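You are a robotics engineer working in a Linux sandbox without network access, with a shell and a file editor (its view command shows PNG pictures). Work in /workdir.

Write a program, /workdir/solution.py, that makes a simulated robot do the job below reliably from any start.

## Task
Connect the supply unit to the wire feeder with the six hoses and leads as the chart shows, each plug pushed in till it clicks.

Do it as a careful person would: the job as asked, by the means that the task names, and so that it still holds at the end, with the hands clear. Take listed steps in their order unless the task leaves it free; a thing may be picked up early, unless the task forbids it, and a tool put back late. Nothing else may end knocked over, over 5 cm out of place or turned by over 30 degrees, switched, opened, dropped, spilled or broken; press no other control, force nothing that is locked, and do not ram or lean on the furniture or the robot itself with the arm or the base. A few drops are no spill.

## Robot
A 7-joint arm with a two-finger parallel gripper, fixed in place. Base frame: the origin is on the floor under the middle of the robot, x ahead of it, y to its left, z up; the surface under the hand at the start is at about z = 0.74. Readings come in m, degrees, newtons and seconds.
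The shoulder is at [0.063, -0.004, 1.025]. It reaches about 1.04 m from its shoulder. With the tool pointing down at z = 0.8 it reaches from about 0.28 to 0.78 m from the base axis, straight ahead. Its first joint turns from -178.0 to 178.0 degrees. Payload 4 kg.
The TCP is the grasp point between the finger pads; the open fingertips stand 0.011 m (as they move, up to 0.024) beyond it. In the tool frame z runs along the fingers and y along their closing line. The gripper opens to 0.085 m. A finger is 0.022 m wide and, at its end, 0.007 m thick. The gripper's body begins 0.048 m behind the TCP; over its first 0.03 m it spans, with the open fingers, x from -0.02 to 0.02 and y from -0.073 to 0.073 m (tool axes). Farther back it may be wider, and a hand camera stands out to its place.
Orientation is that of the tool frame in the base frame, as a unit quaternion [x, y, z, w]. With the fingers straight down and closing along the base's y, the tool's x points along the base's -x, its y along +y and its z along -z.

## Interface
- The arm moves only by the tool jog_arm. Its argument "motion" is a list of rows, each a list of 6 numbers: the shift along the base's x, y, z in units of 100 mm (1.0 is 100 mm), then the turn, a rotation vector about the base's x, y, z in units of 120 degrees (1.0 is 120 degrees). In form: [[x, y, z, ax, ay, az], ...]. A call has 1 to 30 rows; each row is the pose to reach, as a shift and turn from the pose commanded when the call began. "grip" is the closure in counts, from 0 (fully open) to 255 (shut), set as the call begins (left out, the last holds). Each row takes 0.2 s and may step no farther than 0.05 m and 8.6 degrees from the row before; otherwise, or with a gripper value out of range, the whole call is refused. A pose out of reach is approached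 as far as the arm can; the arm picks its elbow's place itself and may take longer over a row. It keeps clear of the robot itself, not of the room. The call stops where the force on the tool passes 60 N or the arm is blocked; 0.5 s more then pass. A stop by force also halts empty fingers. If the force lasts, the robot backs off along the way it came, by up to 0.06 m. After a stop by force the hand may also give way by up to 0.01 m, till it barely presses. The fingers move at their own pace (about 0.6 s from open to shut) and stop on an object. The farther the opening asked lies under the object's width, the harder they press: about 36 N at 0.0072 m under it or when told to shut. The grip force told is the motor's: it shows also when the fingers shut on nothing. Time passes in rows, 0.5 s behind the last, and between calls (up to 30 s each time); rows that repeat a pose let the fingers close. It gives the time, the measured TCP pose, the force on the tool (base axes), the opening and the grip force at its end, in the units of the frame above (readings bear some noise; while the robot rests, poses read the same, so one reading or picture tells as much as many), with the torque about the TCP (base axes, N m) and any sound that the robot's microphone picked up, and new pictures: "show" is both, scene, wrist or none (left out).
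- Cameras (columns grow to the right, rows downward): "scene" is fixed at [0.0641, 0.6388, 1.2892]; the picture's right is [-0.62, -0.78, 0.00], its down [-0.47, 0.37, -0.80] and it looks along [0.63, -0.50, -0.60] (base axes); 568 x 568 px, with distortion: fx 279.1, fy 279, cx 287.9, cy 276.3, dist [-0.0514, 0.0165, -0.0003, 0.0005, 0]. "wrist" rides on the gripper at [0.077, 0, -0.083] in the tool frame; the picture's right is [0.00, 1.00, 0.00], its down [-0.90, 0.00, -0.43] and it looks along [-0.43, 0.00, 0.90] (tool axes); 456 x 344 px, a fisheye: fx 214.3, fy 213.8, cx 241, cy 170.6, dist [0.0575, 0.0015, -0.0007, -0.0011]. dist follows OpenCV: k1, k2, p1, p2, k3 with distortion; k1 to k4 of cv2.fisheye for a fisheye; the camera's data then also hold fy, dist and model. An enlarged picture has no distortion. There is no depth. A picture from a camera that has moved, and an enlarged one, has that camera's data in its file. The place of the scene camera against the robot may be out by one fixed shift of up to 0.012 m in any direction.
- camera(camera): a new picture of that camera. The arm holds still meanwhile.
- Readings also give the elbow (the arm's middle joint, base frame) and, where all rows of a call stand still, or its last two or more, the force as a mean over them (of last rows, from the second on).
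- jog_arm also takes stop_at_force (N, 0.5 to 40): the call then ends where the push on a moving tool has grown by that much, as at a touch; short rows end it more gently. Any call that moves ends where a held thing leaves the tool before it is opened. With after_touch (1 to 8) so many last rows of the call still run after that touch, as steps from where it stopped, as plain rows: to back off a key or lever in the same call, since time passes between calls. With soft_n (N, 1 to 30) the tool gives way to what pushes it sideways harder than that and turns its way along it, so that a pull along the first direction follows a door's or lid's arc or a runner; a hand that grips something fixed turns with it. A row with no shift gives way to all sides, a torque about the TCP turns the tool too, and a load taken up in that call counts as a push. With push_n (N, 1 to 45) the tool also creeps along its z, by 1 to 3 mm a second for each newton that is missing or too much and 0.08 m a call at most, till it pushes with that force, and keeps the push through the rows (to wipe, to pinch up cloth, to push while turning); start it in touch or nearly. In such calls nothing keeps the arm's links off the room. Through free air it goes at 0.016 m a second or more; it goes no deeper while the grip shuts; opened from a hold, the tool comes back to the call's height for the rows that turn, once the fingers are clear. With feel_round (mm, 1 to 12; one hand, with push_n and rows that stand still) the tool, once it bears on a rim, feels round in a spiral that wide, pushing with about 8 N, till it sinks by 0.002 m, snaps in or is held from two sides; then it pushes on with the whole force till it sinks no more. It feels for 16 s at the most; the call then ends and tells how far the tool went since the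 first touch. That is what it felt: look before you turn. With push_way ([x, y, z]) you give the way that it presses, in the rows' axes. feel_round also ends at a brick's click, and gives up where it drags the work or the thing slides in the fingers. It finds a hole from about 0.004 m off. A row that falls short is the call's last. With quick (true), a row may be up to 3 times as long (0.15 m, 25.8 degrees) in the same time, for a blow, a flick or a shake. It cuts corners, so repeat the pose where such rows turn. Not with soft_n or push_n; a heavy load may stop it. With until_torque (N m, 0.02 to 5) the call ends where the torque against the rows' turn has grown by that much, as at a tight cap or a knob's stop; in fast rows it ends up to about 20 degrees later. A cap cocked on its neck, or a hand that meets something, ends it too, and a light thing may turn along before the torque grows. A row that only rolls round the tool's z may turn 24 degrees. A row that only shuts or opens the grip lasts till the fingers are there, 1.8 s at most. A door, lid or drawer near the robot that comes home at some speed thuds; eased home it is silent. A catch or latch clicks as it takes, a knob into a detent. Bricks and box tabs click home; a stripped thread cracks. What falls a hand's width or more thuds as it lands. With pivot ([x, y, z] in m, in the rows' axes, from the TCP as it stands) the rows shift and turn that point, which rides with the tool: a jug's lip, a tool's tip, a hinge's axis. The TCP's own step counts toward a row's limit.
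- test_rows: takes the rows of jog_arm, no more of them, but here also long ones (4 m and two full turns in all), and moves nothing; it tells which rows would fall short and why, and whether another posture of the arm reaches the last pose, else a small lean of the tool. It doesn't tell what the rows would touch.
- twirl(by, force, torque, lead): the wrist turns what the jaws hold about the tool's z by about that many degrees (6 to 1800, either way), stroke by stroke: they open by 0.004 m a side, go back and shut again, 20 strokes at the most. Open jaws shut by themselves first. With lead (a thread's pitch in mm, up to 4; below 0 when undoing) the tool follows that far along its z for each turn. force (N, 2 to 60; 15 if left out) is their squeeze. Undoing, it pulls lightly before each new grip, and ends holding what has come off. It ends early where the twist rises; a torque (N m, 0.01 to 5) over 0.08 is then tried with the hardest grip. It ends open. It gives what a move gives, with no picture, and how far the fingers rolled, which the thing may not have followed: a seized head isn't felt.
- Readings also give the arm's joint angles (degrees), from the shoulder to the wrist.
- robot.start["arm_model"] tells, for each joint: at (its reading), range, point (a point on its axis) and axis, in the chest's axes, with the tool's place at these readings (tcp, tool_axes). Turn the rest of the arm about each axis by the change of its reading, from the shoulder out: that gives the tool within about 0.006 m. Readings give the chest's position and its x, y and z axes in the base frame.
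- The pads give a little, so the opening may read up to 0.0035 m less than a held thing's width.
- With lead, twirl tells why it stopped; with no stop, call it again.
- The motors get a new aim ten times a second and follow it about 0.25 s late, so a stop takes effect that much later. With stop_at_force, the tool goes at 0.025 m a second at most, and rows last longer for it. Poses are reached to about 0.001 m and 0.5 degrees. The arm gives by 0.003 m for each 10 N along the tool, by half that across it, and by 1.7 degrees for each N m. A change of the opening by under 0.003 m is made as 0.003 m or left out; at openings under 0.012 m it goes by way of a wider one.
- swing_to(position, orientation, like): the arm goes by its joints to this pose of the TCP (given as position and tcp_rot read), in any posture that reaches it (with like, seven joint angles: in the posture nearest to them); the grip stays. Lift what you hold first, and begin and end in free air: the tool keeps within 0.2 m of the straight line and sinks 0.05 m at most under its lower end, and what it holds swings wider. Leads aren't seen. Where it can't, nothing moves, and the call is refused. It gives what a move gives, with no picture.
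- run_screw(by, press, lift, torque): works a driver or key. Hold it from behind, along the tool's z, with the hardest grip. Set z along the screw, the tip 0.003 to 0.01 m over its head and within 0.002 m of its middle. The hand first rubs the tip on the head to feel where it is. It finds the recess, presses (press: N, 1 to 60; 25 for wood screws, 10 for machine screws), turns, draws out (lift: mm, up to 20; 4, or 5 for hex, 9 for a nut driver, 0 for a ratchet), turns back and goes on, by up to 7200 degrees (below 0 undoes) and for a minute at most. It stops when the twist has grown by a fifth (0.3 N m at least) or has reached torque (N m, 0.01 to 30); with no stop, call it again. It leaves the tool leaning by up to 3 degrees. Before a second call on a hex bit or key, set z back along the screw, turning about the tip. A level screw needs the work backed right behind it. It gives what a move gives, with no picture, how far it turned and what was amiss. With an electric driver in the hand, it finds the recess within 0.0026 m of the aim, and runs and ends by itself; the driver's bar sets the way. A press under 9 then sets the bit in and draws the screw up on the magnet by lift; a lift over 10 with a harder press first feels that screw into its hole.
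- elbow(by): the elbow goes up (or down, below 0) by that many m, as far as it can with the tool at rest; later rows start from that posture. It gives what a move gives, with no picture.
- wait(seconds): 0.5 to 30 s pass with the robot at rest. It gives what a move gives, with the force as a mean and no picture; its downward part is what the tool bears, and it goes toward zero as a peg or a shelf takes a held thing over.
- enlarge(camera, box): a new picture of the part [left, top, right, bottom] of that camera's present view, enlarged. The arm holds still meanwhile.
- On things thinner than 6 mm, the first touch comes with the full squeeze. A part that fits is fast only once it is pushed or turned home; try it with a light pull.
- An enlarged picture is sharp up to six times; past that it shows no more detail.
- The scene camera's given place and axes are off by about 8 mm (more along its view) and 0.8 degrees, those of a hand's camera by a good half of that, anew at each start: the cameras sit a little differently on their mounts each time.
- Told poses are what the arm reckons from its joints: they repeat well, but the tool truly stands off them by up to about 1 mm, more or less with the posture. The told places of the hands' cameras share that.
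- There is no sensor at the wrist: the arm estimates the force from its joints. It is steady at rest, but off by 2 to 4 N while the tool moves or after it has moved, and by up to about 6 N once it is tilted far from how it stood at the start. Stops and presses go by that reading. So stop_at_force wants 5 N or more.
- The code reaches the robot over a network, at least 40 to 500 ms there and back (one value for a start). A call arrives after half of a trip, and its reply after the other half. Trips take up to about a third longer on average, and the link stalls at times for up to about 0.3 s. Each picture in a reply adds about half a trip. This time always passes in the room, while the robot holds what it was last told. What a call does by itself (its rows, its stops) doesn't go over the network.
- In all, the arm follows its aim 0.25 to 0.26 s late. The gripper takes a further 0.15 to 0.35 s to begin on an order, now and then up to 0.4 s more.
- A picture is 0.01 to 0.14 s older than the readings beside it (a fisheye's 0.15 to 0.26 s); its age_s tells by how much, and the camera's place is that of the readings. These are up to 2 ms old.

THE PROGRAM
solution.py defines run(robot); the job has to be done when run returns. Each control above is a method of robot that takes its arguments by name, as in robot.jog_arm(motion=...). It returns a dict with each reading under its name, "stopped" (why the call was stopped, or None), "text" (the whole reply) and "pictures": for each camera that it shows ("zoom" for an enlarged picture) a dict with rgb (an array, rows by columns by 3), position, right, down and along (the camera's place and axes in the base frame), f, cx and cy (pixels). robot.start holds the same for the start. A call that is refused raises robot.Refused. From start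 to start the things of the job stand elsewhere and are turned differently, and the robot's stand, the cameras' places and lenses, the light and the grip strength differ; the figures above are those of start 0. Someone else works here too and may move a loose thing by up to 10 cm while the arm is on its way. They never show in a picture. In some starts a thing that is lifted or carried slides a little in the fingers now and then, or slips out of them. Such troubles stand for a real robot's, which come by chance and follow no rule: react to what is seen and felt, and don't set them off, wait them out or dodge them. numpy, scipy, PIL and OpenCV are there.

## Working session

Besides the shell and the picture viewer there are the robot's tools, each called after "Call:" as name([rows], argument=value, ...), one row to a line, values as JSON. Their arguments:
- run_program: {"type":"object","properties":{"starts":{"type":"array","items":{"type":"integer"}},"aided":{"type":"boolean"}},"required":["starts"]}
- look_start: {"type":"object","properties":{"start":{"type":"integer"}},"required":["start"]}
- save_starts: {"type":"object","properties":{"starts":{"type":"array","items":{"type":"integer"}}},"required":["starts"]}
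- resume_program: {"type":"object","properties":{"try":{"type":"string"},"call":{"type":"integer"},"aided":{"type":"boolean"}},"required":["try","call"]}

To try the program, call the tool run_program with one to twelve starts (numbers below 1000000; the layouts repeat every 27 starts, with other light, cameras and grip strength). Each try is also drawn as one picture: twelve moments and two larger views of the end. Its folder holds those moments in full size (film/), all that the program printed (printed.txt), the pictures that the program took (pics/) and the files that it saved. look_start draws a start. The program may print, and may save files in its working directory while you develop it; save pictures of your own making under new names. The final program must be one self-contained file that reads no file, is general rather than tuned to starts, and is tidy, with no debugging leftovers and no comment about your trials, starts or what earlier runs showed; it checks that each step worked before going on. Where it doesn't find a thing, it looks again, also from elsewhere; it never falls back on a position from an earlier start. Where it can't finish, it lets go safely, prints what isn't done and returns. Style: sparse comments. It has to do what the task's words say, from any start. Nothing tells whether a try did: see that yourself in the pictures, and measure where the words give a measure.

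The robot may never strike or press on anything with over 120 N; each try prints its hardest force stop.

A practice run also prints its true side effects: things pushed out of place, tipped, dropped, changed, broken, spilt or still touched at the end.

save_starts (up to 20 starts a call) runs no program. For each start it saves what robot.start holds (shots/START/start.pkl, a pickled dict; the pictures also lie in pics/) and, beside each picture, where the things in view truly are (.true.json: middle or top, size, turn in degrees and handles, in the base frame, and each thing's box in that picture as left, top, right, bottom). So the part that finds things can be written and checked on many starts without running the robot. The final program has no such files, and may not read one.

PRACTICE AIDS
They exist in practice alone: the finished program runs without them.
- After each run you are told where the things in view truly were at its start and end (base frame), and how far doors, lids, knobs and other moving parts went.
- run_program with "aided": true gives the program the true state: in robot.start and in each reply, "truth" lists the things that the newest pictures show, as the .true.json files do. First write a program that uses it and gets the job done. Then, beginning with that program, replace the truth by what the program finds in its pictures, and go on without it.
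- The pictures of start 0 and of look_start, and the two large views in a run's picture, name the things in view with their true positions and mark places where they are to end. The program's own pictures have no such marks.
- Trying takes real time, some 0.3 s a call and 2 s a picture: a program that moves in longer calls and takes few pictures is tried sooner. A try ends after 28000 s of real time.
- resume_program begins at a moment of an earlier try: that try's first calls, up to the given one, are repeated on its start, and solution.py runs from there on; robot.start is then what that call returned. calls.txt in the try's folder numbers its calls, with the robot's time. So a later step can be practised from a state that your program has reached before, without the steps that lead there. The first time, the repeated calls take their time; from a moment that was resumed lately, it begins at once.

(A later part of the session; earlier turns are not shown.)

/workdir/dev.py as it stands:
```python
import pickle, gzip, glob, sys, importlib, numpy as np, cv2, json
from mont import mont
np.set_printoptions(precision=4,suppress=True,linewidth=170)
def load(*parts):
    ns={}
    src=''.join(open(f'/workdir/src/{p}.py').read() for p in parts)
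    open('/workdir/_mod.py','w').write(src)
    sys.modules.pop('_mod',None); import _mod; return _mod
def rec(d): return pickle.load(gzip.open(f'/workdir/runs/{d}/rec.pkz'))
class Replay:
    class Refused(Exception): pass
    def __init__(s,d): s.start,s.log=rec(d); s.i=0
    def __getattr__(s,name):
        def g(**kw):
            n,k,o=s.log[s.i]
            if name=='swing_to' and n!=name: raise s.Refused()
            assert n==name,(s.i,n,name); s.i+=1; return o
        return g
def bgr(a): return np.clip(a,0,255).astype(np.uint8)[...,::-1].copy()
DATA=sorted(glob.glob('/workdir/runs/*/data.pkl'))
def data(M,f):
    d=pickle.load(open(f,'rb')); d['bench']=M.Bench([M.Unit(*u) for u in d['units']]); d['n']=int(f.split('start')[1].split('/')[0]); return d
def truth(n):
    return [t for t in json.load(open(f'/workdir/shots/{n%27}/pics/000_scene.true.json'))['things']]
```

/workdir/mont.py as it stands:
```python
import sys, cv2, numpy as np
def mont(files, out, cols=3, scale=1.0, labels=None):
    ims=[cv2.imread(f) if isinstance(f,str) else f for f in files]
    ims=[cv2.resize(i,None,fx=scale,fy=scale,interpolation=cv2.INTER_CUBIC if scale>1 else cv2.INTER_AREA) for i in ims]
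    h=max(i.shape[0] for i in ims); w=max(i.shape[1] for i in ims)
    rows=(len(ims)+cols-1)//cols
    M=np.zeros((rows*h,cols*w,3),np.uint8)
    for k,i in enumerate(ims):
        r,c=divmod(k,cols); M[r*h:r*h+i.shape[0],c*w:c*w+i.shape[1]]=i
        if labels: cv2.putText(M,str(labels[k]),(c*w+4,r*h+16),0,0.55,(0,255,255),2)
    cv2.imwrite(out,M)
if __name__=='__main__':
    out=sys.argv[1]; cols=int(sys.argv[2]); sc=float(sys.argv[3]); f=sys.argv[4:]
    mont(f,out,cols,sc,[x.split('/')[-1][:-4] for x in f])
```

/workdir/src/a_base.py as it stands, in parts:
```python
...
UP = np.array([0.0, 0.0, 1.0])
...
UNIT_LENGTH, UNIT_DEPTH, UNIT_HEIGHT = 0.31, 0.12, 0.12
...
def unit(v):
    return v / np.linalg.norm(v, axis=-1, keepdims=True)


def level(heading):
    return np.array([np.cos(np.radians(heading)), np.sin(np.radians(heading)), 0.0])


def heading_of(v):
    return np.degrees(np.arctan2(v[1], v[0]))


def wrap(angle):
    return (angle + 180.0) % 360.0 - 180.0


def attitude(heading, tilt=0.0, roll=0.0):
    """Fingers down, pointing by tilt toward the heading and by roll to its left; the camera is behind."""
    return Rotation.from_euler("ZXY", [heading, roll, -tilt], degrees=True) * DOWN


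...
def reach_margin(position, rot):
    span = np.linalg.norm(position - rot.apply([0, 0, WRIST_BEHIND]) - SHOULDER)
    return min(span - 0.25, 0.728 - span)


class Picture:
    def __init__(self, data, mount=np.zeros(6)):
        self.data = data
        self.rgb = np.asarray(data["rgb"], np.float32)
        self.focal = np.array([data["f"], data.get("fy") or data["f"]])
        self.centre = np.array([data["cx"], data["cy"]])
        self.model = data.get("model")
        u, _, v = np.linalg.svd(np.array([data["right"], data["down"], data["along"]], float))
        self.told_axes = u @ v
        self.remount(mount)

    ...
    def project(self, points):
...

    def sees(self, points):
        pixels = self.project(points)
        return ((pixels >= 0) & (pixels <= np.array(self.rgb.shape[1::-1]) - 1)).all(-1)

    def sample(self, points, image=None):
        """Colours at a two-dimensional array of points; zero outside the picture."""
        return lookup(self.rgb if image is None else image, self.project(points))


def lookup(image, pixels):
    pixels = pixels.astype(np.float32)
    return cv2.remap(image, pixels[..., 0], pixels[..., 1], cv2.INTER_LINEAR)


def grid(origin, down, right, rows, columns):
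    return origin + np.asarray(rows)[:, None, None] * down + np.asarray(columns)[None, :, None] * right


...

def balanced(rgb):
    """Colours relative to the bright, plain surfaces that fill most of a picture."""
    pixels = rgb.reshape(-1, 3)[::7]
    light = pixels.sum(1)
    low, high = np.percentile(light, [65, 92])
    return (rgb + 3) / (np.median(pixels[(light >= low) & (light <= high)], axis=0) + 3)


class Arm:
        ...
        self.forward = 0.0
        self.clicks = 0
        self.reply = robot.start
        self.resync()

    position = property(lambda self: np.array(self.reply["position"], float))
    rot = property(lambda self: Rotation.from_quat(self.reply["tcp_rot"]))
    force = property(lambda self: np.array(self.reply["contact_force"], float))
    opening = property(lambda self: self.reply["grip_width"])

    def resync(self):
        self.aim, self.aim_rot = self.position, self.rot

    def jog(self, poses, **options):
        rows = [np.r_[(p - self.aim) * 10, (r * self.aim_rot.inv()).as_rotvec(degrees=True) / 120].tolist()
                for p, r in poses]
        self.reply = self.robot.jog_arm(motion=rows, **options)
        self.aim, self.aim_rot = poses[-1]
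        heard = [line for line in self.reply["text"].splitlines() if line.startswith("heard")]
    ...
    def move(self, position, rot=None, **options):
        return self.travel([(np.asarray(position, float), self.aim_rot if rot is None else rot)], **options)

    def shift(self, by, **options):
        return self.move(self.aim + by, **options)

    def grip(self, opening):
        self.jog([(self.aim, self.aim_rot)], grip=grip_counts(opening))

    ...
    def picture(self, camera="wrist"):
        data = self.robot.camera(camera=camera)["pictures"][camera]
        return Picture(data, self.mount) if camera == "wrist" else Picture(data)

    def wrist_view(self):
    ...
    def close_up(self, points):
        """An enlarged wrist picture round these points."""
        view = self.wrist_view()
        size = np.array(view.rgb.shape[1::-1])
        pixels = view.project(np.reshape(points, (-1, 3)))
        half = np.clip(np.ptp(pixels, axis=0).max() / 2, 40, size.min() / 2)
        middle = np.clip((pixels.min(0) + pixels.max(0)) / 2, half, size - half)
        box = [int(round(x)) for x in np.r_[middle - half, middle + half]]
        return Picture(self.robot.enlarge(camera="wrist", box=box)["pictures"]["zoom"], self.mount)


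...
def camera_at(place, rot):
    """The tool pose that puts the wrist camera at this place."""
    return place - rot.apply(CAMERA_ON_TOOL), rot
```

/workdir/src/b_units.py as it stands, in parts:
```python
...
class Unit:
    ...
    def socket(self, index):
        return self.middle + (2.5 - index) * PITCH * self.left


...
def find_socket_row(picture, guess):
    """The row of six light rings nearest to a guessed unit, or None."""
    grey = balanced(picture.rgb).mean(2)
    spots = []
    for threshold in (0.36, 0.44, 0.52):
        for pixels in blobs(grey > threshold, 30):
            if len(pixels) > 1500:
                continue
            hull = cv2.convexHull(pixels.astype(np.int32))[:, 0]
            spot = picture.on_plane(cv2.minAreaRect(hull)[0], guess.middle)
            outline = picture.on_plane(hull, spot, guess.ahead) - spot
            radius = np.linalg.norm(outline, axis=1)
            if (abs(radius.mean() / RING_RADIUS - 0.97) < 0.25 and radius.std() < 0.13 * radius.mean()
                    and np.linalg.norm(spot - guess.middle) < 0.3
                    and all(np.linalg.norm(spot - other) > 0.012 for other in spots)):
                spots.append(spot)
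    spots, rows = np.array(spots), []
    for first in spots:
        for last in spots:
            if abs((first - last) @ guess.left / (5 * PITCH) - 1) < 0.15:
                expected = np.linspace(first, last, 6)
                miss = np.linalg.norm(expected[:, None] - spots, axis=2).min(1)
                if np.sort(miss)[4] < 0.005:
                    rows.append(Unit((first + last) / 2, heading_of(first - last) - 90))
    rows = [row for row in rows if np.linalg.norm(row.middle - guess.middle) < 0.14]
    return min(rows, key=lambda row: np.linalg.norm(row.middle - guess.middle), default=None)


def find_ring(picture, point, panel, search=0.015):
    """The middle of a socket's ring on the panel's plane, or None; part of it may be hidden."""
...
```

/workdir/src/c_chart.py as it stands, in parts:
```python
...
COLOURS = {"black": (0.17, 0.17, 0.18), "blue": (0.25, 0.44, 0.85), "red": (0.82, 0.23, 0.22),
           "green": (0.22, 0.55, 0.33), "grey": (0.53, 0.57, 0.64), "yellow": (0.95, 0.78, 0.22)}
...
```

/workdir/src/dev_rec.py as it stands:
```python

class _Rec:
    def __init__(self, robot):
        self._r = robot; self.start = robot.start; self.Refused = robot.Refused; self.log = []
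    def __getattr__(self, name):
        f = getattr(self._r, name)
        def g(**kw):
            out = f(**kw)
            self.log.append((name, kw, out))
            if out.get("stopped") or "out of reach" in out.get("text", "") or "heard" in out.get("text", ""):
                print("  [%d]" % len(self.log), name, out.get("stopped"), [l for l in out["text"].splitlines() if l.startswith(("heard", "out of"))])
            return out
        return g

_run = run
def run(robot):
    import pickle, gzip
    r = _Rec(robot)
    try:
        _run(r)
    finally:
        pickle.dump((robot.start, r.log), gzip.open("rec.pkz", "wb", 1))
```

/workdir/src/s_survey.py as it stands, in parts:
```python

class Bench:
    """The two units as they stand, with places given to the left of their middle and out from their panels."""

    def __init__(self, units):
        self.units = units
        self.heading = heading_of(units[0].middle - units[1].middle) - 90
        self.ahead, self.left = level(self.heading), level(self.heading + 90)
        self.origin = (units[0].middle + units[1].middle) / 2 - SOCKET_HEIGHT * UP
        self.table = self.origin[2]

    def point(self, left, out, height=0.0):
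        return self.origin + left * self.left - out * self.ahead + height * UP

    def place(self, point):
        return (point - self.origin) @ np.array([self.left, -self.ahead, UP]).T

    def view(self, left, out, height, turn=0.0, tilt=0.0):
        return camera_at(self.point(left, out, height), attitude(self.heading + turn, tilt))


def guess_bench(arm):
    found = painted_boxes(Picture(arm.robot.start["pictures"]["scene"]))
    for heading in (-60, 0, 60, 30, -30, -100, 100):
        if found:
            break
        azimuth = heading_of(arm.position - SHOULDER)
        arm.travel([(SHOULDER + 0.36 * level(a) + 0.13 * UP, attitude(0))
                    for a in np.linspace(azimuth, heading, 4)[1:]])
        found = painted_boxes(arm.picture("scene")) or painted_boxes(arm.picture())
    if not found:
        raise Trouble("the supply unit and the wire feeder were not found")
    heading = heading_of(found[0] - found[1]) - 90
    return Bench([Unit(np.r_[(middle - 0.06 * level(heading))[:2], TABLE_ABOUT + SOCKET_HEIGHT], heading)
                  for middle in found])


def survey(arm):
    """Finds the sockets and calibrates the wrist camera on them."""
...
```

View /workdir/v/a.png

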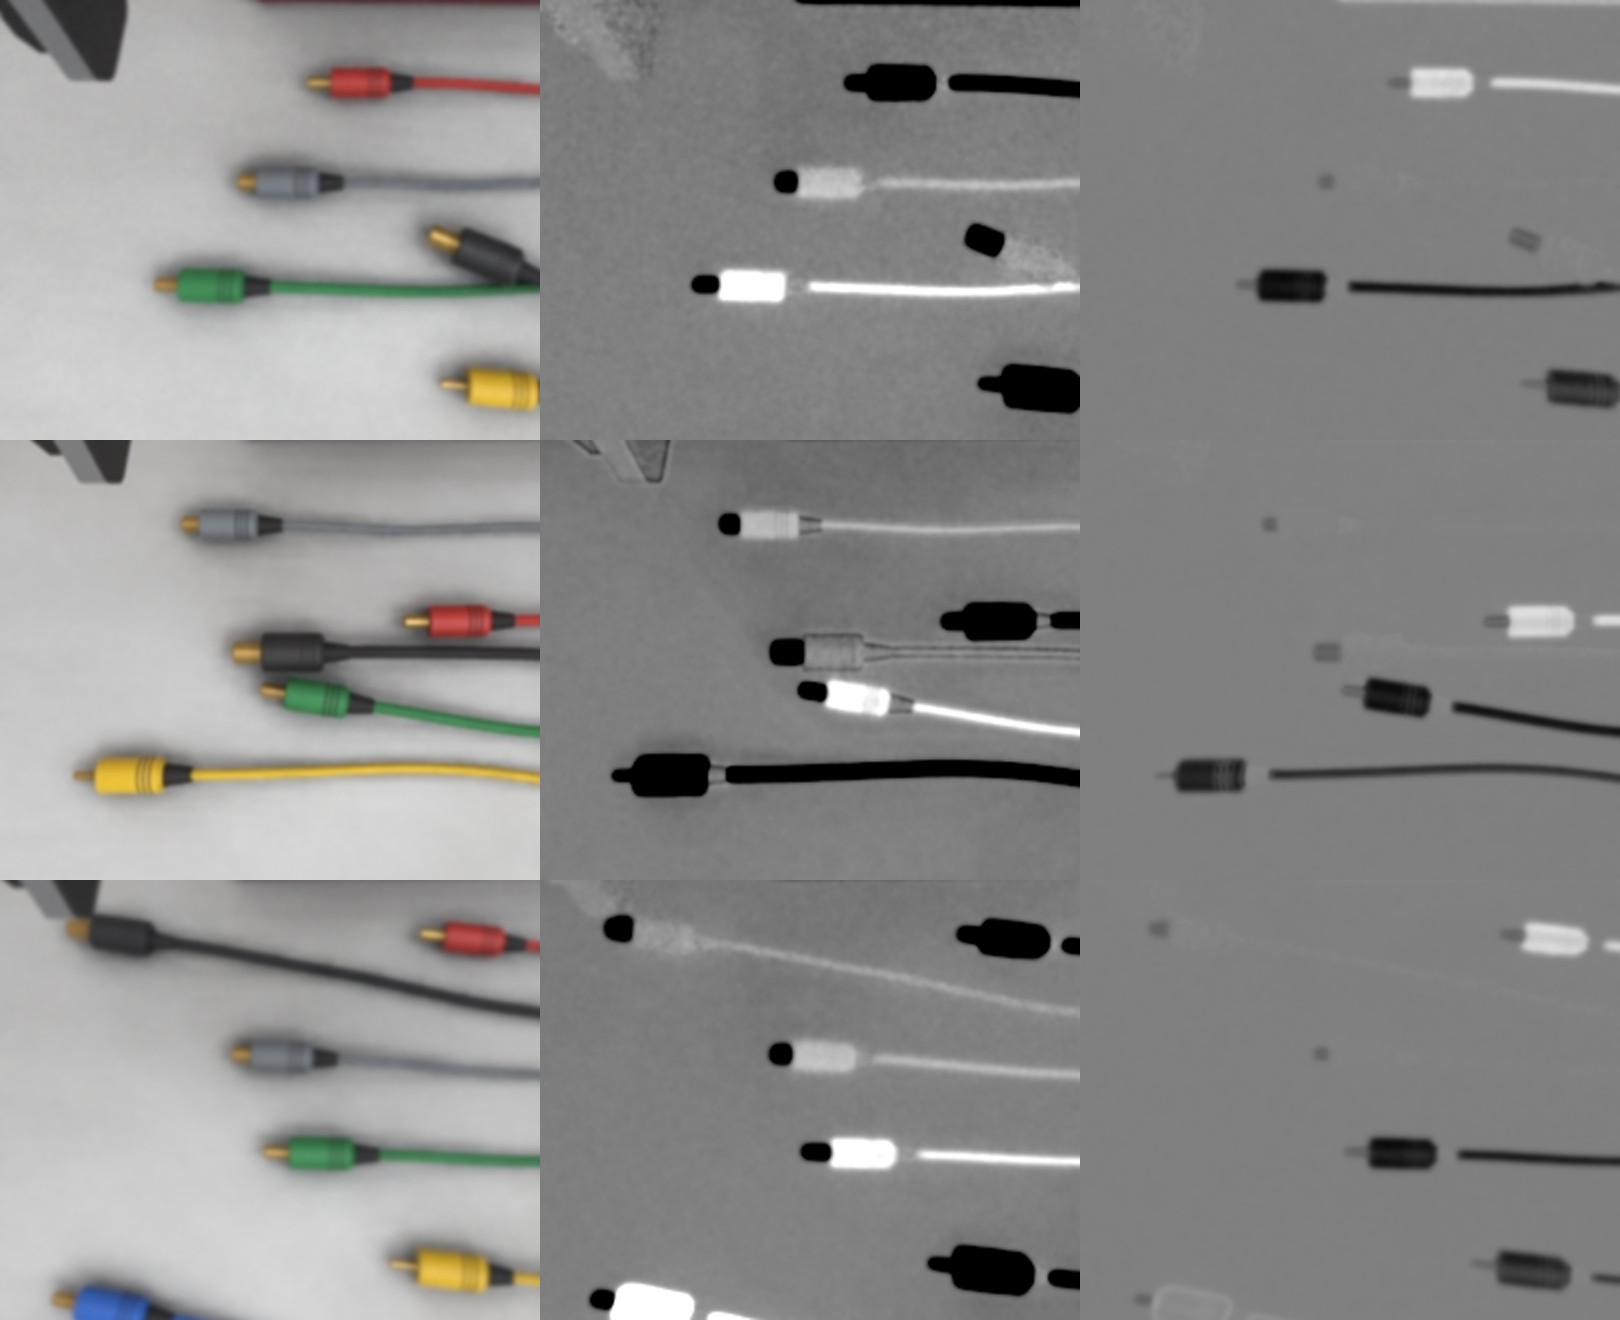

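```bash
cd /workdir && cat > src/d_plugs.py <<'E'

# ---------------------------------------------------------------- finding plugs

BODY_LENGTH, BOOT_LENGTH = 0.034, 0.013
SIZES = {"black": (0.011, 0.006, 0.017), "grey": (0.009, 0.00475, 0.012), "yellow": (0.009, 0.00225, 0.015)}
HUES = {"red": (-2, 0.8), "blue": (127, 0.66), "green": (214, 0.7), "yellow": (280, 1.1), "brass": (292, 0.55)}


@dataclass
class Plug:
    colour: str
    middle: np.ndarray  # of the body
    axis: np.ndarray  # toward the pin
    score: float = 0.0

    size = property(lambda self: SIZES.get(self.colour, (0.009, 0.00375, 0.015)))
    radius = property(lambda self: self.size[0])
    heading = property(lambda self: heading_of(self.axis))
    tip = property(lambda self: self.along(BODY_LENGTH / 2 + self.size[2]))

    def along(self, distance):
        return self.middle + distance * self.axis


def ramp(x, low, high):
    return np.clip((x - low) / (high - low), 0, 1)


def materials(rgb):
    """How much each pixel of a balanced picture looks like each material, from 0 to 1."""
    r, g, b = np.log(rgb + 0.03).transpose(2, 0, 1)
    hue, depth, light = np.degrees(np.arctan2(b - g, r - g)), np.hypot(r - g, b - g), rgb.mean(2)
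    maps = {name: ramp(depth, 0.25 * usual, 0.7 * usual) * ramp(abs(wrap(hue - middle)), 35, 18)
            for name, (middle, usual) in HUES.items()}
    plain = ramp(depth, 0.35, 0.2)
    maps["black"] = plain * ramp(light, 0.54, 0.38)
    maps["grey"] = plain * ramp(b - r, 0.025, 0.075) * ramp(light, 0.3, 0.45) * ramp(light, 0.95, 0.8)
    maps["table"] = ramp(depth, 0.2, 0.1) * ramp(light, 0.45, 0.6) * (1 - maps["grey"])
    return {name: value.astype(np.float32) for name, value in maps.items()}


class Plan:
    """A view from above of part of the bench, put together from pictures."""

    def __init__(self, bench, pictures, lefts, outs, cell=0.002):
        self.cell = cell
        self.points = grid(bench.point(0, 0, 0.009), -bench.ahead, -bench.left,
                           np.arange(*outs, cell), np.arange(-lefts[1], -lefts[0], cell))
        self.down, self.right = -bench.ahead, -bench.left
        self.rgb = np.zeros(self.points.shape, np.float32)
        best = np.zeros(self.points.shape[:2])
        for picture in pictures:
            rays = self.points - picture.position
            sharpness = picture.focal[0] * abs(rays[..., 2]) / (rays ** 2).sum(-1)
            better = picture.sees(self.points) & ~bench.hides(self.points, picture.position) & (sharpness > best)
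            blur = max(0.4 * cell * sharpness[better].mean(), 0.5) if better.any() else 0.5
            self.rgb[better] = picture.sample(self.points, cv2.GaussianBlur(picture.tones, (0, 0), blur))[better]
            best[better] = sharpness[better]
        self.seen = best > 0
        self.maps = {name: value * self.seen for name, value in materials(self.rgb).items()}

    def at(self, image, points):
        offset = (np.asarray(points) - self.points[0, 0]) / self.cell
        pixels = np.stack([offset @ self.right, offset @ self.down], -1)
        return lookup(np.float32(image), pixels.reshape(-1, pixels.shape[-2], 2)).reshape(pixels.shape[:-1])

    def likeness(self, plug, middles, axes):
        """How well a plug would fit at each of these places and directions."""
        radius, pin, length = plug.size
        sides = np.cross(UP, axes)

        def mean(name, along, across):
            along, across = (x.ravel()[:, None] for x in np.meshgrid(along, across))
            return self.at(self.maps[name], middles[:, None] + along * axes[:, None] + across * sides[:, None]).mean(1)

        half = BODY_LENGTH / 2
        body = mean(plug.colour, np.linspace(-1, 1, 9) * (half - 0.002), np.linspace(-1, 1, 5) * (radius - 0.0025))
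        beside = mean(plug.colour, np.linspace(-1, 1, 5) * half, np.array([-1, 1]) * (radius + 0.003))
        boot = mean("black", -half - np.array([0.004, 0.007, 0.01]), [-0.002, 0, 0.002])
        brass = mean("brass", half + np.linspace(0.004, length - 0.002, 4), np.array([-0.5, 0, 0.5]) * pin)
        past = mean(plug.colour, [half + 0.004], np.array([-1, 1]) * (radius - 0.001))
        return body ** 2 * (0.4 + 0.6 * boot) * (0.3 + 0.7 * brass) * (1 - 0.6 * beside) * (1 - 0.4 * past)

    def plugs(self, colour, least=0.25):
        """Plugs of this colour, the clearest first."""
        model = Plug(colour, np.zeros(3), level(0))
        thick = cv2.GaussianBlur(self.maps[colour], (0, 0), 0.005 / self.cell)
        peaks = (thick > 0.55) & (thick >= cv2.dilate(thick, np.ones((3, 3))))
        order = np.argsort(-thick[peaks])[:60]
        found = []
        for middle in self.points[peaks][order]:
            heading = 0.0
            for turns, along, across in ((np.arange(0, 360, 15), np.arange(-4, 5) * 0.003, [-0.003, 0, 0.003]),
                                         (np.arange(-4, 5) * 3, np.arange(-2, 3) * 0.001, np.arange(-2, 3) * 0.001)):
                turns, along, across = (x.ravel() for x in np.meshgrid(turns + heading, along, across))
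                axes = Rotation.from_euler("z", turns, degrees=True).apply(level(0))
                middles = middle + along[:, None] * axes + across[:, None] * np.cross(UP, axes)
                scores = self.likeness(model, middles, axes)
                middle, heading = middles[scores.argmax()], turns[scores.argmax()]
            found.append(Plug(colour, middle, level(heading), float(scores.max())))
        found.sort(key=lambda plug: -plug.score)
        kept = []
        for plug in found:
            if plug.score > least and all(np.linalg.norm(plug.middle - other.middle) > 0.018 for other in kept):
                kept.append(plug)
        return kept
E
python3 - <<'E'
import re
s=open('/workdir/src/a_base.py').read()
s=s.replace('''    def __init__(self, data, mount=np.zeros(6)):
        self.data = data
''','''    def __init__(self, data, mount=np.zeros(6), hand=None, white=None):
        self.data = data
        self.hand = hand
''').replace('''        self.focal = np''','''        self.tones = balanced(self.rgb, white)
        self.focal = np''')
s=s.replace('''        return ((pixels >= 0) & (pixels <= np.array(self.rgb.shape[1::-1]) - 1)).all(-1)
''','''        inside = ((pixels >= 0) & (pixels <= np.array(self.rgb.shape[1::-1]) - 1)).all(-1)
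        return inside if self.hand is None else inside & ~self.behind_hand(points)

    def behind_hand(self, points, margin=0.004):
        position, rot, opening = self.hand
        camera = (self.position - position) @ rot.as_matrix()
        rays = (points - self.position) @ rot.as_matrix()
        hidden = np.zeros(rays.shape[:-1], bool)
        for x in (0.012, -0.012):
            share = (x - camera[0]) / np.minimum(rays[..., 0], -1e-6)
            y, z = abs(camera[1] + share * rays[..., 1]), camera[2] + share * rays[..., 2]
            finger = (y > opening / 2 - margin) & (z < finger_reach(opening) + margin)
            hidden |= (share < 1) & (finger | (z < -0.04))
        return hidden
''')
s=s.replace('''def balanced(rgb):
    """Colours relative to the bright, plain surfaces that fill most of a picture."""
    pixels = rgb.reshape(-1, 3)[::7]
    light = pixels.sum(1)
    low, high = np.percentile(light, [65, 92])
    return (rgb + 3) / (np.median(pixels[(light >= low) & (light <= high)], axis=0) + 3)
''','''def white_of(rgb):
    """The colour of the bright, plain surfaces that fill most of a picture."""
    pixels = rgb.reshape(-1, 3)[::7]
    light = pixels.sum(1)
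    low, high = np.percentile(light, [65, 92])
    return np.median(pixels[(light >= low) & (light <= high)], axis=0)


def balanced(rgb, white=None):
    return np.float32((rgb + 3) / ((white_of(rgb) if white is None else white) + 3))


def finger_reach(opening):
    """How far the fingertips stand beyond the TCP."""
    return np.interp(opening, [0, 0.02, 0.04, 0.06, 0.085], [0.024, 0.0235, 0.022, 0.0185, 0.011])
''')
open('/workdir/src/a_base.py','w').write(s)
s=open('/workdir/src/s_survey.py').read()
i=s.index('class Bench'); j=s.index('def guess_bench')
bench=s[i:j]
bench=bench.rstrip()+'''

    def hides(self, points, eye):
        """Whether a unit is in the way between the eye and each point."""
        points, eye = self.place(points), self.place(eye)
        rays = eye - points + 1e-9
        hidden = np.zeros(points.shape[:-1], bool)
        for panel in self.units:
            left = self.place(panel.middle)[0]
            corners = np.array([[left - UNIT_LENGTH / 2, -UNIT_DEPTH, -1], [left + UNIT_LENGTH / 2, 0.0, UNIT_HEIGHT]])
            shares = np.sort([(corner - points) / rays for corner in corners], axis=0)
            hidden |= np.maximum(shares[0].max(-1), 0) < np.minimum(shares[1].min(-1), 1)
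        return hidden
'''
open('/workdir/src/s_survey.py','w').write('\n\n'+s[j:])
open('/workdir/src/b_units.py','a').write('\n\n'+bench)
E
cat > /tmp/a.py <<'E'
import sys,time; sys.path.insert(0,'/workdir')
from dev import *
M=load('a_base','b_units','c_chart','d_plugs','s_survey')
for f in DATA:
    d=data(M,f); b=d['bench']; t0=time.time()
    P=[M.Picture(d[k],d['mount'],hand=(*b.view(u,0.2,0.33,0,-10),0.085)) for k,u in (('Lz',.27),('Rz',-.27),('L',.27),('R',-.27))]
    pl=M.Plan(b,P,(-0.56,0.56),(-0.05,0.46))
    T=[t for t in truth(d['n']) if 'plug' in t['name']]
    out=''
    for c in M.COLOURS:
        out+=' | '+c[:3]
        for p in pl.plugs(c,0.12):
            e=min([np.linalg.norm((np.array(t['centre'])-p.along(0.001))[:2]) for t in T if c in t['name']]+[9])
            out+=' %.2f'%p.score+('(%d)'%(e*1000) if e<9 else '')
    print(d['n'],out,'%.1fs'%(time.time()-t0))
    if d['n']==19: cv2.imwrite('v/a.png',cv2.resize(bgr(pl.rgb*210),None,fx=2,fy=2))
E
python3 /tmp/a.py
```

```text
1  | bla 0.96(0) 0.94(0) 0.27(346) 0.23(283) 0.20(303) 0.19(268) 0.17(322) 0.14(187) 0.14(77) | blu 0.98(1) 0.77(2) | red 0.96(0) 0.94(2) | gre 0.94(2) 0.81(2) | gre 0.68(0) 0.43(2) | yel 0.86 0.86 1.0s
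2  | bla 0.26(231) 0.25(309) 0.19(260) 0.19(247) 0.19(241) 0.19(237) 0.19(283) | blu 0.96(2) 0.80(1) | red 0.96(0) 0.94(0) | gre 0.96(1) 0.84(1) | gre 0.71(3) 0.65(1) | yel 0.87 0.69 1.1s
21  | bla 0.85(0) 0.83(1) 0.30(193) 0.30(221) 0.28(294) 0.15(211) 0.14(150) 0.13(180) 0.12(338) | blu 0.97(1) 0.85(1) | red 0.96(1) 0.92(1) | gre 0.92(1) 0.90(1) | gre 0.88(2) 0.88(1) | yel 0.86 0.69 0.9s
13  | bla 0.81(1) 0.21(38) 0.16(131) 0.16(264) 0.15(373) 0.13(290) | blu 0.90(1) 0.90(0) | red 0.92(2) 0.86(1) | gre 0.89(1) | gre 0.75(3) 0.74(1) | yel 0.74 0.71 1.0s
15  | bla 0.88(0) 0.60(0) 0.22(288) 0.22(331) 0.21(301) 0.20(343) 0.14(314) | blu 0.94(1) 0.93(1) | red 0.98(0) 0.93(0) | gre 0.94(1) 0.88(2) | gre 0.82(0) 0.65(3) | yel 0.86 0.80 0.13 1.1s
16  | bla 0.98(1) 0.97(0) 0.28(380) 0.21(349) 0.21(336) 0.20(259) 0.19(255) 0.14(165) | blu 0.82(1) 0.72(2) | red 0.92(1) 0.92(1) | gre 0.86(2) 0.85(1) | gre 0.79(3) 0.75(0) | yel 0.84 0.72 0.8s
19  | bla 0.88(1) 0.43(6) 0.27(380) 0.26(131) 0.23(309) 0.22(415) 0.20(47) 0.19(387) 0.19(280) 0.19(360) 0.19(374) 0.19(346) | blu 0.94(2) 0.84(1) | red 0.91(1) 0.90(0) | gre 0.93(1) 0.91(0) | gre 0.82(3) 0.68(1) | yel 0.81 0.77 0.13 0.9s
20  | bla 0.97(2) 0.94(2) 0.30(255) 0.28(360) 0.25(255) 0.23(409) 0.21(253) 0.20(284) 0.12(79) | blu 0.95(2) 0.82(2) | red 0.96(1) 0.95(1) | gre 0.92(1) 0.81(3) | gre 0.79(2) 0.65(1) | yel 0.86 0.75 0.8s
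23  | bla 0.90(0) 0.77(1) 0.30(265) 0.24(316) 0.24(305) 0.24(285) 0.24(295) 0.22(381) 0.22(270) 0.22(260) 0.17(264) | blu 0.92(0) 0.92(1) | red 0.98(0) 0.88(1) | gre 0.96(0) 0.92(0) | gre 0.75(1) 0.69(2) | yel 0.87 0.81 0.9s
24  | bla 0.96(2) 0.29(248) 0.28(243) 0.24(382) 0.23(337) 0.21(277) 0.17(9) | blu 0.91(3) 0.76(3) | red 0.93(1) 0.76(1) | gre 0.89(0) 0.83(1) | gre 0.85(1) 0.82(1) | yel 0.78 0.69 0.6s
25  | bla 0.30(400) 0.30(322) 0.24(403) 0.24(415) 0.24(384) 0.19(332) 0.18(334) 0.17(347) | blu 0.95(0) 0.72(2) | red 0.96(2) 0.89(0) | gre 0.90(0) 0.83(1) | gre 0.82(1) | yel 0.88 0.78 0.13 0.5s
26  | bla 0.95(340) 0.88(0) 0.65(2) 0.28(296) 0.28(313) 0.27(389) 0.22(264) 0.16(121) 0.16(267) | blu 0.94(2) 0.77(1) | red 0.98(0) 0.91(0) | gre 0.96(0) 0.87(0) | gre 0.82(1) 0.78(1) | yel 0.85 0.77 0.5s
5  | bla 0.84(0) 0.82(2) 0.32(138) 0.27(296) 0.25(273) 0.24(289) 0.22(335) 0.19(381) 0.19(351) 0.13(158) 0.13(125) | blu 0.97(1) 0.80(1) | red 0.93(1) 0.91(1) | gre 0.91(0) 0.88(1) | gre 0.86(3) 0.69(0) | yel 0.82 0.76 0.4s
7  | bla 0.96(0) 0.92(0) 0.22(280) 0.22(330) 0.21(254) 0.15(375) | blu 0.72(2) | red 0.95(0) 0.81(0) | gre 0.86(1) 0.82(0) | gre 0.72(1) 0.67(2) | yel 0.85 0.72 0.20 0.4s
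```

```bash
cd /workdir && python3 - <<'E'
s=open('/workdir/src/d_plugs.py').read()
s=s.replace('''        peaks = (thick > 0.55) & (thick >= cv2.dilate(thick, np.ones((3, 3))))
        order = np.argsort(-thick[peaks])[:60]
''','''        compact = thick - 0.7 * cv2.GaussianBlur(self.maps[colour], (0, 0), 0.016 / self.cell)
        peaks = (thick > 0.5) & (compact >= cv2.dilate(compact, np.ones((5, 5))))
        order = np.argsort(-compact[peaks])[:40]
''')
open('/workdir/src/d_plugs.py','w').write(s)
E
cat > /tmp/a.py <<'E'
import sys,time; sys.path.insert(0,'/workdir')
from dev import *
M=load('a_base','b_units','c_chart','d_plugs','s_survey')
ims=[]
for f in DATA:
    d=data(M,f); b=d['bench']; t0=time.time()
    P=[M.Picture(d[k],d['mount'],hand=(*b.view(u,0.2,0.33,0,-10),0.085)) for k,u in (('Lz',.27),('Rz',-.27),('L',.27),('R',-.27))]
    pl=M.Plan(b,P,(-0.56,0.56),(-0.05,0.46))
    T=[t for t in truth(d['n']) if 'plug' in t['name']]
    out=''; im=bgr(pl.rgb*210)
    for c in M.COLOURS:
        out+=' | '+c[:3]
        for p in pl.plugs(c,0.3):
            e=min([np.linalg.norm((np.array(t['centre'])-p.along(0.001))[:2]) for t in T if c in t['name']]+[9])
            out+=' %.2f'%p.score+('(%d)'%(e*1000) if e<9 else '')
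            px=lambda q:(int((q-pl.points[0,0])@pl.right/pl.cell),int((q-pl.points[0,0])@pl.down/pl.cell))
            cv2.circle(im,px(p.middle),14,(255,0,255),1)
    print(d['n'],out,'%.1fs'%(time.time()-t0))
    if d['n'] in (26,7,25,13): ims.append(im)
mont(ims,'v/a.png',2,1.6)
E
python3 /tmp/a.py
```

```text
1  | bla 0.96(0) 0.94(0) | blu 0.98(1) 0.77(2) | red 0.96(0) 0.94(2) | gre 0.94(2) 0.81(2) | gre 0.68(0) 0.43(2) | yel 0.87 0.86 0.5s
2  | bla 0.92(2) 0.78(2) | blu 0.95(1) 0.81(1) | red 0.96(0) 0.94(0) | gre 0.96(1) 0.85(1) | gre 0.71(3) 0.65(1) | yel 0.87 0.69 0.7s
21  | bla 0.83(0) 0.80(1) | blu 0.96(1) 0.85(1) | red 0.96(1) 0.92(1) | gre 0.92(1) 0.89(1) | gre 0.88(2) 0.88(1) | yel 0.86 0.69 0.9s
13  | bla 0.82(1) | blu 0.90(0) 0.90(1) | red 0.92(2) 0.86(1) | gre 0.89(1) | gre 0.75(1) 0.74(1) | yel 0.74 0.71 0.9s
15  | bla 0.88(0) 0.60(0) | blu 0.94(1) 0.93(1) | red 0.98(0) 0.93(0) | gre 0.94(1) 0.88(2) | gre 0.82(0) 0.65(3) | yel 0.86 0.81 0.9s
16  | bla 0.98(1) 0.97(0) | blu 0.81(2) 0.72(2) | red 0.92(0) 0.92(1) | gre 0.86(2) 0.85(0) | gre 0.79(3) 0.75(0) | yel 0.83 0.72 0.9s
19  | bla 0.88(1) 0.46(7) | blu 0.94(2) 0.85(1) | red 0.91(1) 0.90(0) | gre 0.92(1) 0.91(0) | gre 0.82(3) 0.68(1) | yel 0.81 0.77 0.9s
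20  | bla 0.97(2) 0.94(2) | blu 0.94(2) 0.84(2) | red 0.96(1) 0.95(1) | gre 0.92(1) 0.81(3) | gre 0.79(2) 0.65(1) | yel 0.86 0.74 0.9s
23  | bla 0.91(0) 0.77(1) | blu 0.93(1) 0.92(1) | red 0.98(0) 0.88(1) | gre 0.95(0) 0.92(0) | gre 0.75(1) 0.69(2) | yel 0.87 0.81 0.9s
24  | bla 0.96(2) | blu 0.92(4) 0.77(3) | red 0.92(1) 0.76(1) | gre 0.89(0) 0.84(1) | gre 0.85(1) 0.82(1) | yel 0.77 0.71 0.9s
25  | bla 0.84(1) 0.81(1) 0.30(400) | blu 0.96(0) 0.72(2) | red 0.96(2) 0.89(0) | gre 0.90(0) 0.83(1) | gre 0.82(1) | yel 0.88 0.78 0.9s
26  | bla 0.95(340) 0.88(0) 0.64(1) | blu 0.94(2) 0.77(1) | red 0.98(0) 0.91(0) | gre 0.96(0) 0.85(0) | gre 0.82(1) 0.78(1) | yel 0.85 0.77 0.9s
5  | bla 0.84(0) 0.82(2) 0.32(138) | blu 0.97(1) 0.80(1) | red 0.93(1) 0.91(1) | gre 0.91(0) 0.88(1) | gre 0.86(3) 0.69(0) | yel 0.82 0.76 0.9s
7  | bla 0.96(0) 0.92(0) | blu 0.72(2) | red 0.95(1) 0.81(0) | gre 0.86(1) 0.82(0) | gre 0.72(1) 0.67(3) | yel 0.85 0.72 0.8s
```

View /workdir/v/a.png

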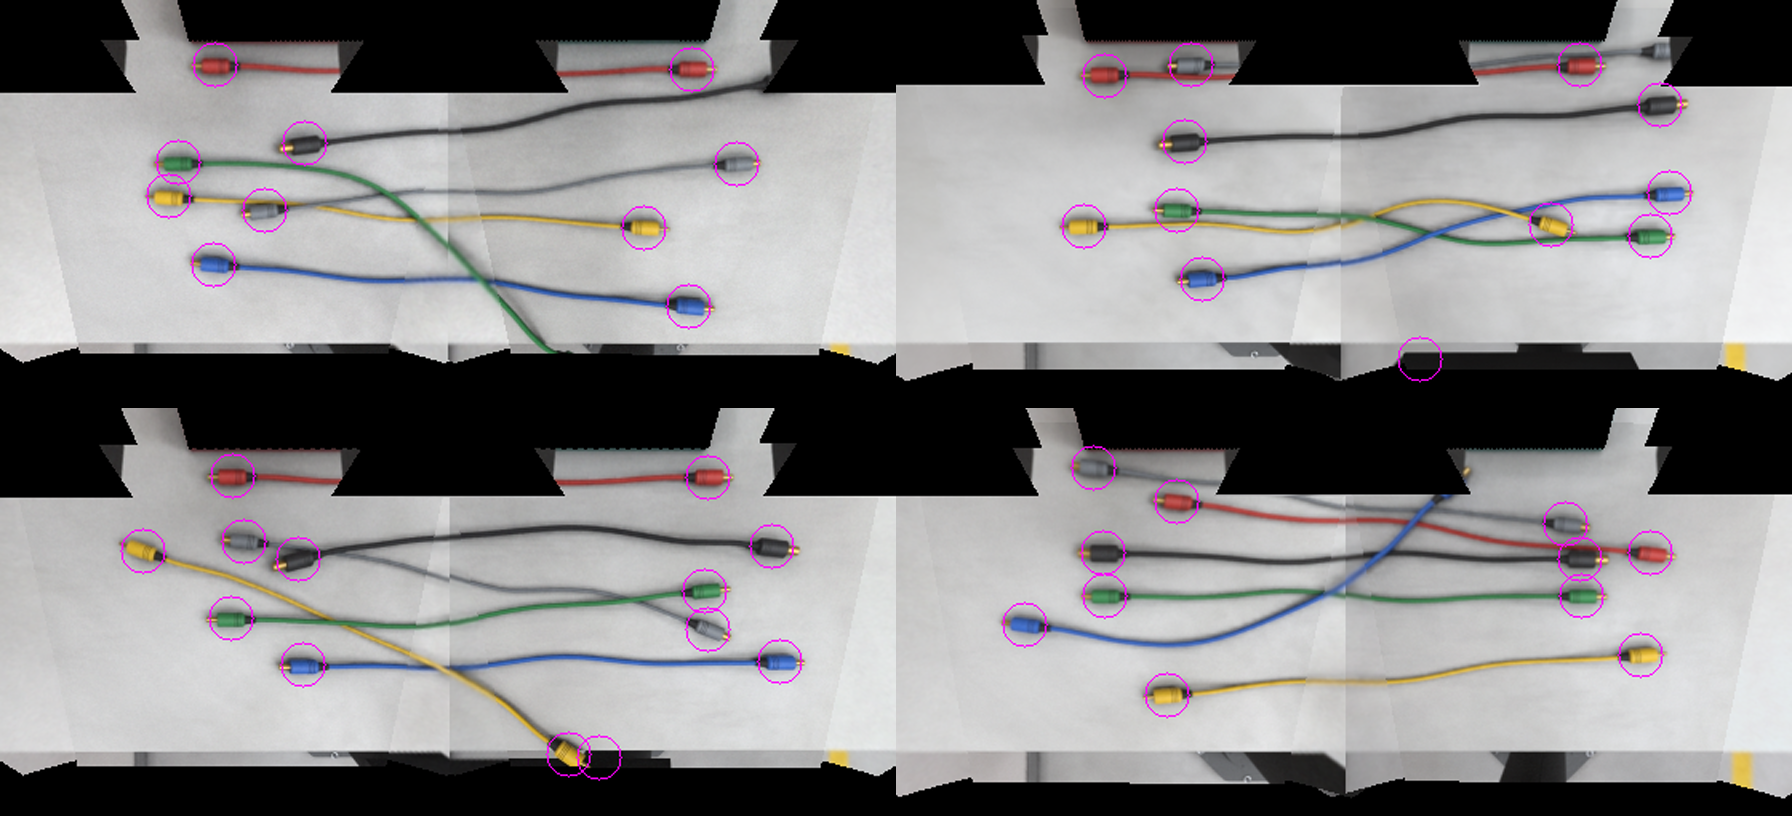

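```bash
cd /workdir
cat > src/e_fit.py <<'E'

# ---------------------------------------------------------------- measuring a plug

def frame_of(axis):
    side = unit(np.cross(UP, axis))
    return np.array([axis, side, np.cross(axis, side)])


def shape_of(plug):
    """The pin, the body and the boot, each as its material and its radii along the axis."""
    radius, pin, length = plug.size
    half = BODY_LENGTH / 2
    return [("brass", [(half, pin), (half + length - 0.001, pin), (half + length, pin - 0.0008)]),
            (plug.colour, [(-half, radius - 0.002), (0.002 - half, radius), (half - 0.001, radius),
                           (half, radius - 0.001)]),
            ("black", [(-half - BOOT_LENGTH, 0.0037), (-half, 0.0056)])]


def outline(plug, picture):
    """Points of the plug's visible outline in its own frame, their outward normals in the picture, and their part."""
    frame = frame_of(plug.axis)
    turn = np.arange(48) * np.pi / 24
    parts = []
    for _, radii in shape_of(plug):
        points = np.concatenate([np.c_[np.full(48, s), r * np.cos(turn), r * np.sin(turn)] for s, r in radii])
        pixels = np.float32(picture.project(plug.middle + points @ frame))
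        order = cv2.convexHull(pixels, returnPoints=False)[:, 0]
        parts.append((points[order], pixels[order], abs((picture.position - plug.middle) @ plug.axis
                                                        - points[:, 0].mean())))
    found = []
    for number, (points, pixels, distance) in enumerate(parts):
        points, pixels = np.r_[points, points[:1]], np.r_[pixels, pixels[:1]]
        run = np.r_[0, np.cumsum(np.linalg.norm(np.diff(points, axis=0), axis=1))]
        for at in np.arange(0.0004, run[-1], 0.0008 if number == 0 else 0.0013):
            k = np.searchsorted(run, at) - 1
            share = (at - run[k]) / (run[k + 1] - run[k])
            point, pixel = (x[k] + share * (x[k + 1] - x[k]) for x in (points, pixels))
            step = unit(pixels[k + 1] - pixels[k] + 1e-9)
            covered = any(other < distance and cv2.pointPolygonTest(hull, pixel.tolist(), True) > -1
                          for _, hull, other in parts)
            joint = abs(abs(point[0]) - BODY_LENGTH / 2) < 1e-5 and number != 1
            if not covered and not joint and point[0] > 1e-5 - BODY_LENGTH / 2 - BOOT_LENGTH:
                found.append(np.r_[point, step[1], -step[0], number])
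    found = np.array(found).reshape(-1, 6)
    found = found[picture.sees(plug.middle + found[:, :3] @ frame, margin=0.0005)]
    return found[:, :3], found[:, 3:5], found[:, 5].astype(int)


def measure(plug, pictures, doubt, frame=None):
    """Moves a plug till its outline lies on edges in the pictures; doubt is how far it may be off along, across
    and up (m) and in yaw and pitch (rad)."""
    frame = frame_of(plug.axis) if frame is None else frame
    doubt = np.array(doubt)
    random = np.random.default_rng(0)

    def poses(x):
        return plug.middle + x[..., :3] @ frame, unit(frame[0] + np.tan(x[..., 3:]) @ frame[1:])

    def agreement(x, picture, layers, edge, gap):
        points, normals, parts = edge
        middles, axes = poses(x)
        sides = unit(np.cross(UP, axes))
        pixels = picture.project(middles[:, None] + points @ np.stack([axes, sides, np.cross(axes, sides)], 1))
        step = [lookup(layer, pixels - gap * normals) - lookup(layer, pixels + gap * normals) for layer in layers]
        contrast = np.linalg.norm(step[0], axis=-1)
        kind = np.take_along_axis(step[1], np.broadcast_to(parts[:, None], pixels.shape[:2] + (1,)), 2)[..., 0]
        return (contrast / (contrast + 0.4) + 0.6 * np.clip(kind, -0.3, 1)).sum(1)

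    mean, spread = np.zeros(5), np.diag(doubt ** 2)
    for width, rounds, count in ((0.0016, 3, 1200), (0.0008, 4, 400), (0.0004, 5, 300)):
        now = Plug(plug.colour, *poses(mean))
        views = []
        for picture in pictures:
            gap = max(width * picture.focal[0] / np.linalg.norm(now.middle - picture.position), 1.0)
            tones = cv2.GaussianBlur(picture.tones, (0, 0), 1.0)
            maps = materials(tones)
            layers = [cv2.GaussianBlur(layer, (0, 0), 0.6 * gap) for layer in
                      (np.log(tones + 0.05), np.dstack([maps[name] for name, _ in shape_of(plug)]))]
            edge = outline(now, picture)
            if len(edge[0]) > 10:
                views.append((picture, layers, edge, gap))
        if not views:
            return Plug(plug.colour, plug.middle, plug.axis, 0.0)
        total = sum(len(view[2][0]) for view in views)
        spread = spread + np.diag(np.minimum([width / 2] * 3 + [width * 25] * 2, doubt) ** 2)
        for _ in range(rounds):
            x = np.r_[[mean], random.multivariate_normal(mean, spread, count)]
            scores = sum(agreement(x, *view) for view in views) / total
            best = x[np.argsort(0.006 * ((x / doubt) ** 2).sum(1) - scores)[:25]]
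            mean, spread = best.mean(0), 1.5 * np.cov(best.T) + 0.1 * spread
    return Plug(plug.colour, *poses(mean), float(scores.max()))
E
python3 - <<'E'
s=open('/workdir/src/a_base.py').read()
s=s.replace('''    def sees(self, points):
''','''    def sees(self, points, margin=0.004):
''').replace("~self.behind_hand(points)","~self.behind_hand(points, margin)").replace("def behind_hand(self, points, margin=0.004)","def behind_hand(self, points, margin)")
s=s.replace('''        for x in (0.012, -0.012):
            share = (x - camera[0]) / np.minimum(rays[..., 0], -1e-6)
            y, z = abs(camera[1] + share * rays[..., 1]), camera[2] + share * rays[..., 2]
            finger = (y > opening / 2 - margin) & (z < finger_reach(opening) + margin)
''','''        for x in (0.011, 0.0, -0.011):
            share = (x - camera[0]) / np.minimum(rays[..., 0], -1e-6)
            y, z = abs(camera[1] + share * rays[..., 1]), camera[2] + share * rays[..., 2]
            links = np.interp(z, [-0.04, -0.015], [0.6 * max(opening / 2 - 0.015, 0), 0])
            finger = (y > opening / 2 - margin - links) & (z < finger_reach(opening) + margin)
''')
s=s.replace('''        return Picture(data, self.mount) if camera == "wrist" else Picture(data)
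''','''        return Picture(data, self.mount, self.hand) if camera == "wrist" else Picture(data)
''').replace('''["pictures"]["zoom"], self.mount)''','''["pictures"]["zoom"], self.mount, self.hand)''')
s=s.replace('''    opening = property(lambda self: self.reply["grip_width"])
''','''    opening = property(lambda self: self.reply["grip_width"])
    hand = property(lambda self: (self.position, self.rot, self.opening))
''')
s+='''

def viewpoint(target, distance, heading, tilt=0.0, ahead=0.0):
    """A pose in reach from which the camera sees the target this many degrees ahead of the fingers' direction."""
    sight = np.array([-np.sin(np.radians(ahead)), 0, np.cos(np.radians(ahead))])
    leans = sorted(((a, b) for a in range(-28, 29, 4) for b in range(-36, 37, 4)), key=lambda lean: np.hypot(*lean))
    rots = [attitude(heading, tilt + more, roll) for more, roll in leans]
    poses = [camera_at(target - distance * rot.apply(sight), rot) for rot in rots]
    return max(poses, key=lambda pose: min(reach_margin(*pose), 0.02))
'''
open('/workdir/src/a_base.py','w').write(s)
s=open('/workdir/src/b_units.py').read()
s=s.replace('''    rows = [row for row in rows if np.linalg.norm(row.middle - guess.middle) < 0.14]
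    return min(''','''    rows = [row for row in rows if np.linalg.norm(row.middle - guess.middle) < 0.14
            and sum(find_ring(picture, row.socket(k), row, 0.006) is not None for k in range(6)) >= 3]
    return min(''')
s=s.replace("balanced(picture.rgb).mean(2)","picture.tones.mean(2)")
open('/workdir/src/b_units.py','w').write(s)
s=open('/workdir/src/d_plugs.py').read()
s=s.replace('''        beside = mean(plug.colour, np.linspace(-1, 1, 5) * half, np.array([-1, 1]) * (radius + 0.003))
''','''        beside = [mean(plug.colour, np.linspace(-1, 1, 5) * half, [way * (radius + 0.004)])
                  + mean("unseen", np.linspace(-1, 1, 5) * half, [way * (radius + 0.004)]) for way in (-1, 1)]
''').replace("* (1 - 0.6 * beside) * (1 - 0.4 * past)","* (1 - 0.4 * past) * clear").replace('''        return body ** 2''','''        clear = (1 - 0.8 * np.minimum(*beside)) * (1 - 0.2 * np.maximum(*beside))
        return body ** 2''')
s=s.replace('''materials(self.rgb).items()}
''','''materials(self.rgb).items()}
        self.maps["unseen"] = np.float32(~self.seen)
''')
open('/workdir/src/d_plugs.py','w').write(s)
E
cat > src/t_collect.py <<'E'


def run(robot):
    import pickle
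    arm = Arm(robot)
    bench, pictures = survey(arm)
    out = dict(mount=arm.mount, units=[(u.middle, u.heading) for u in bench.units], plugs=[])
    over = []
    for u in (0.26, -0.26):
        arm.move(*viewpoint(bench.point(u, 0.23), 0.46, bench.heading, -6, 6))
        over.append(arm.close_up([bench.point(u + a, b) for a in (-0.25, 0.25) for b in (0.0, 0.46)]))
    out["over"] = [(p.data, p.hand) for p in over]
    plan = Plan(bench, over, (-0.56, 0.56), (-0.05, 0.48))
    arm.grip(0.03)
    for colour in COLOURS:
        found = [p for p in plan.plugs(colour, 0.4) if 0.08 < bench.place(p.middle)[1] < 0.3]
        for plug in found[:1]:
            arm.move(*viewpoint(plug.middle, 0.17, plug.heading, 0, 8))
            top = arm.close_up([plug.middle + 0.04 * level(a) for a in range(0, 360, 45)])
            t1 = arm.reply, arm.robot.camera(camera="scene").get("truth")
            rot = attitude(plug.heading, 8)
            arm.move(plug.middle - rot.apply([0, 0, 0.045]), rot, settle=2)
            near = arm.close_up([plug.middle + 0.035 * level(a) for a in range(0, 360, 45)])
            out["plugs"].append((colour, plug.middle, plug.axis, [(p.data, p.hand) for p in (top, near)], t1[1]))
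            arm.shift(0.08 * UP)
    pickle.dump(out, open("close.pkl", "wb"))
E
cat src/a_base.py src/b_units.py src/c_chart.py src/d_plugs.py src/e_fit.py src/s_survey.py src/t_collect.py src/dev_rec.py > solution.py; python3 -c "import solution"
```

```text
(no output)
```

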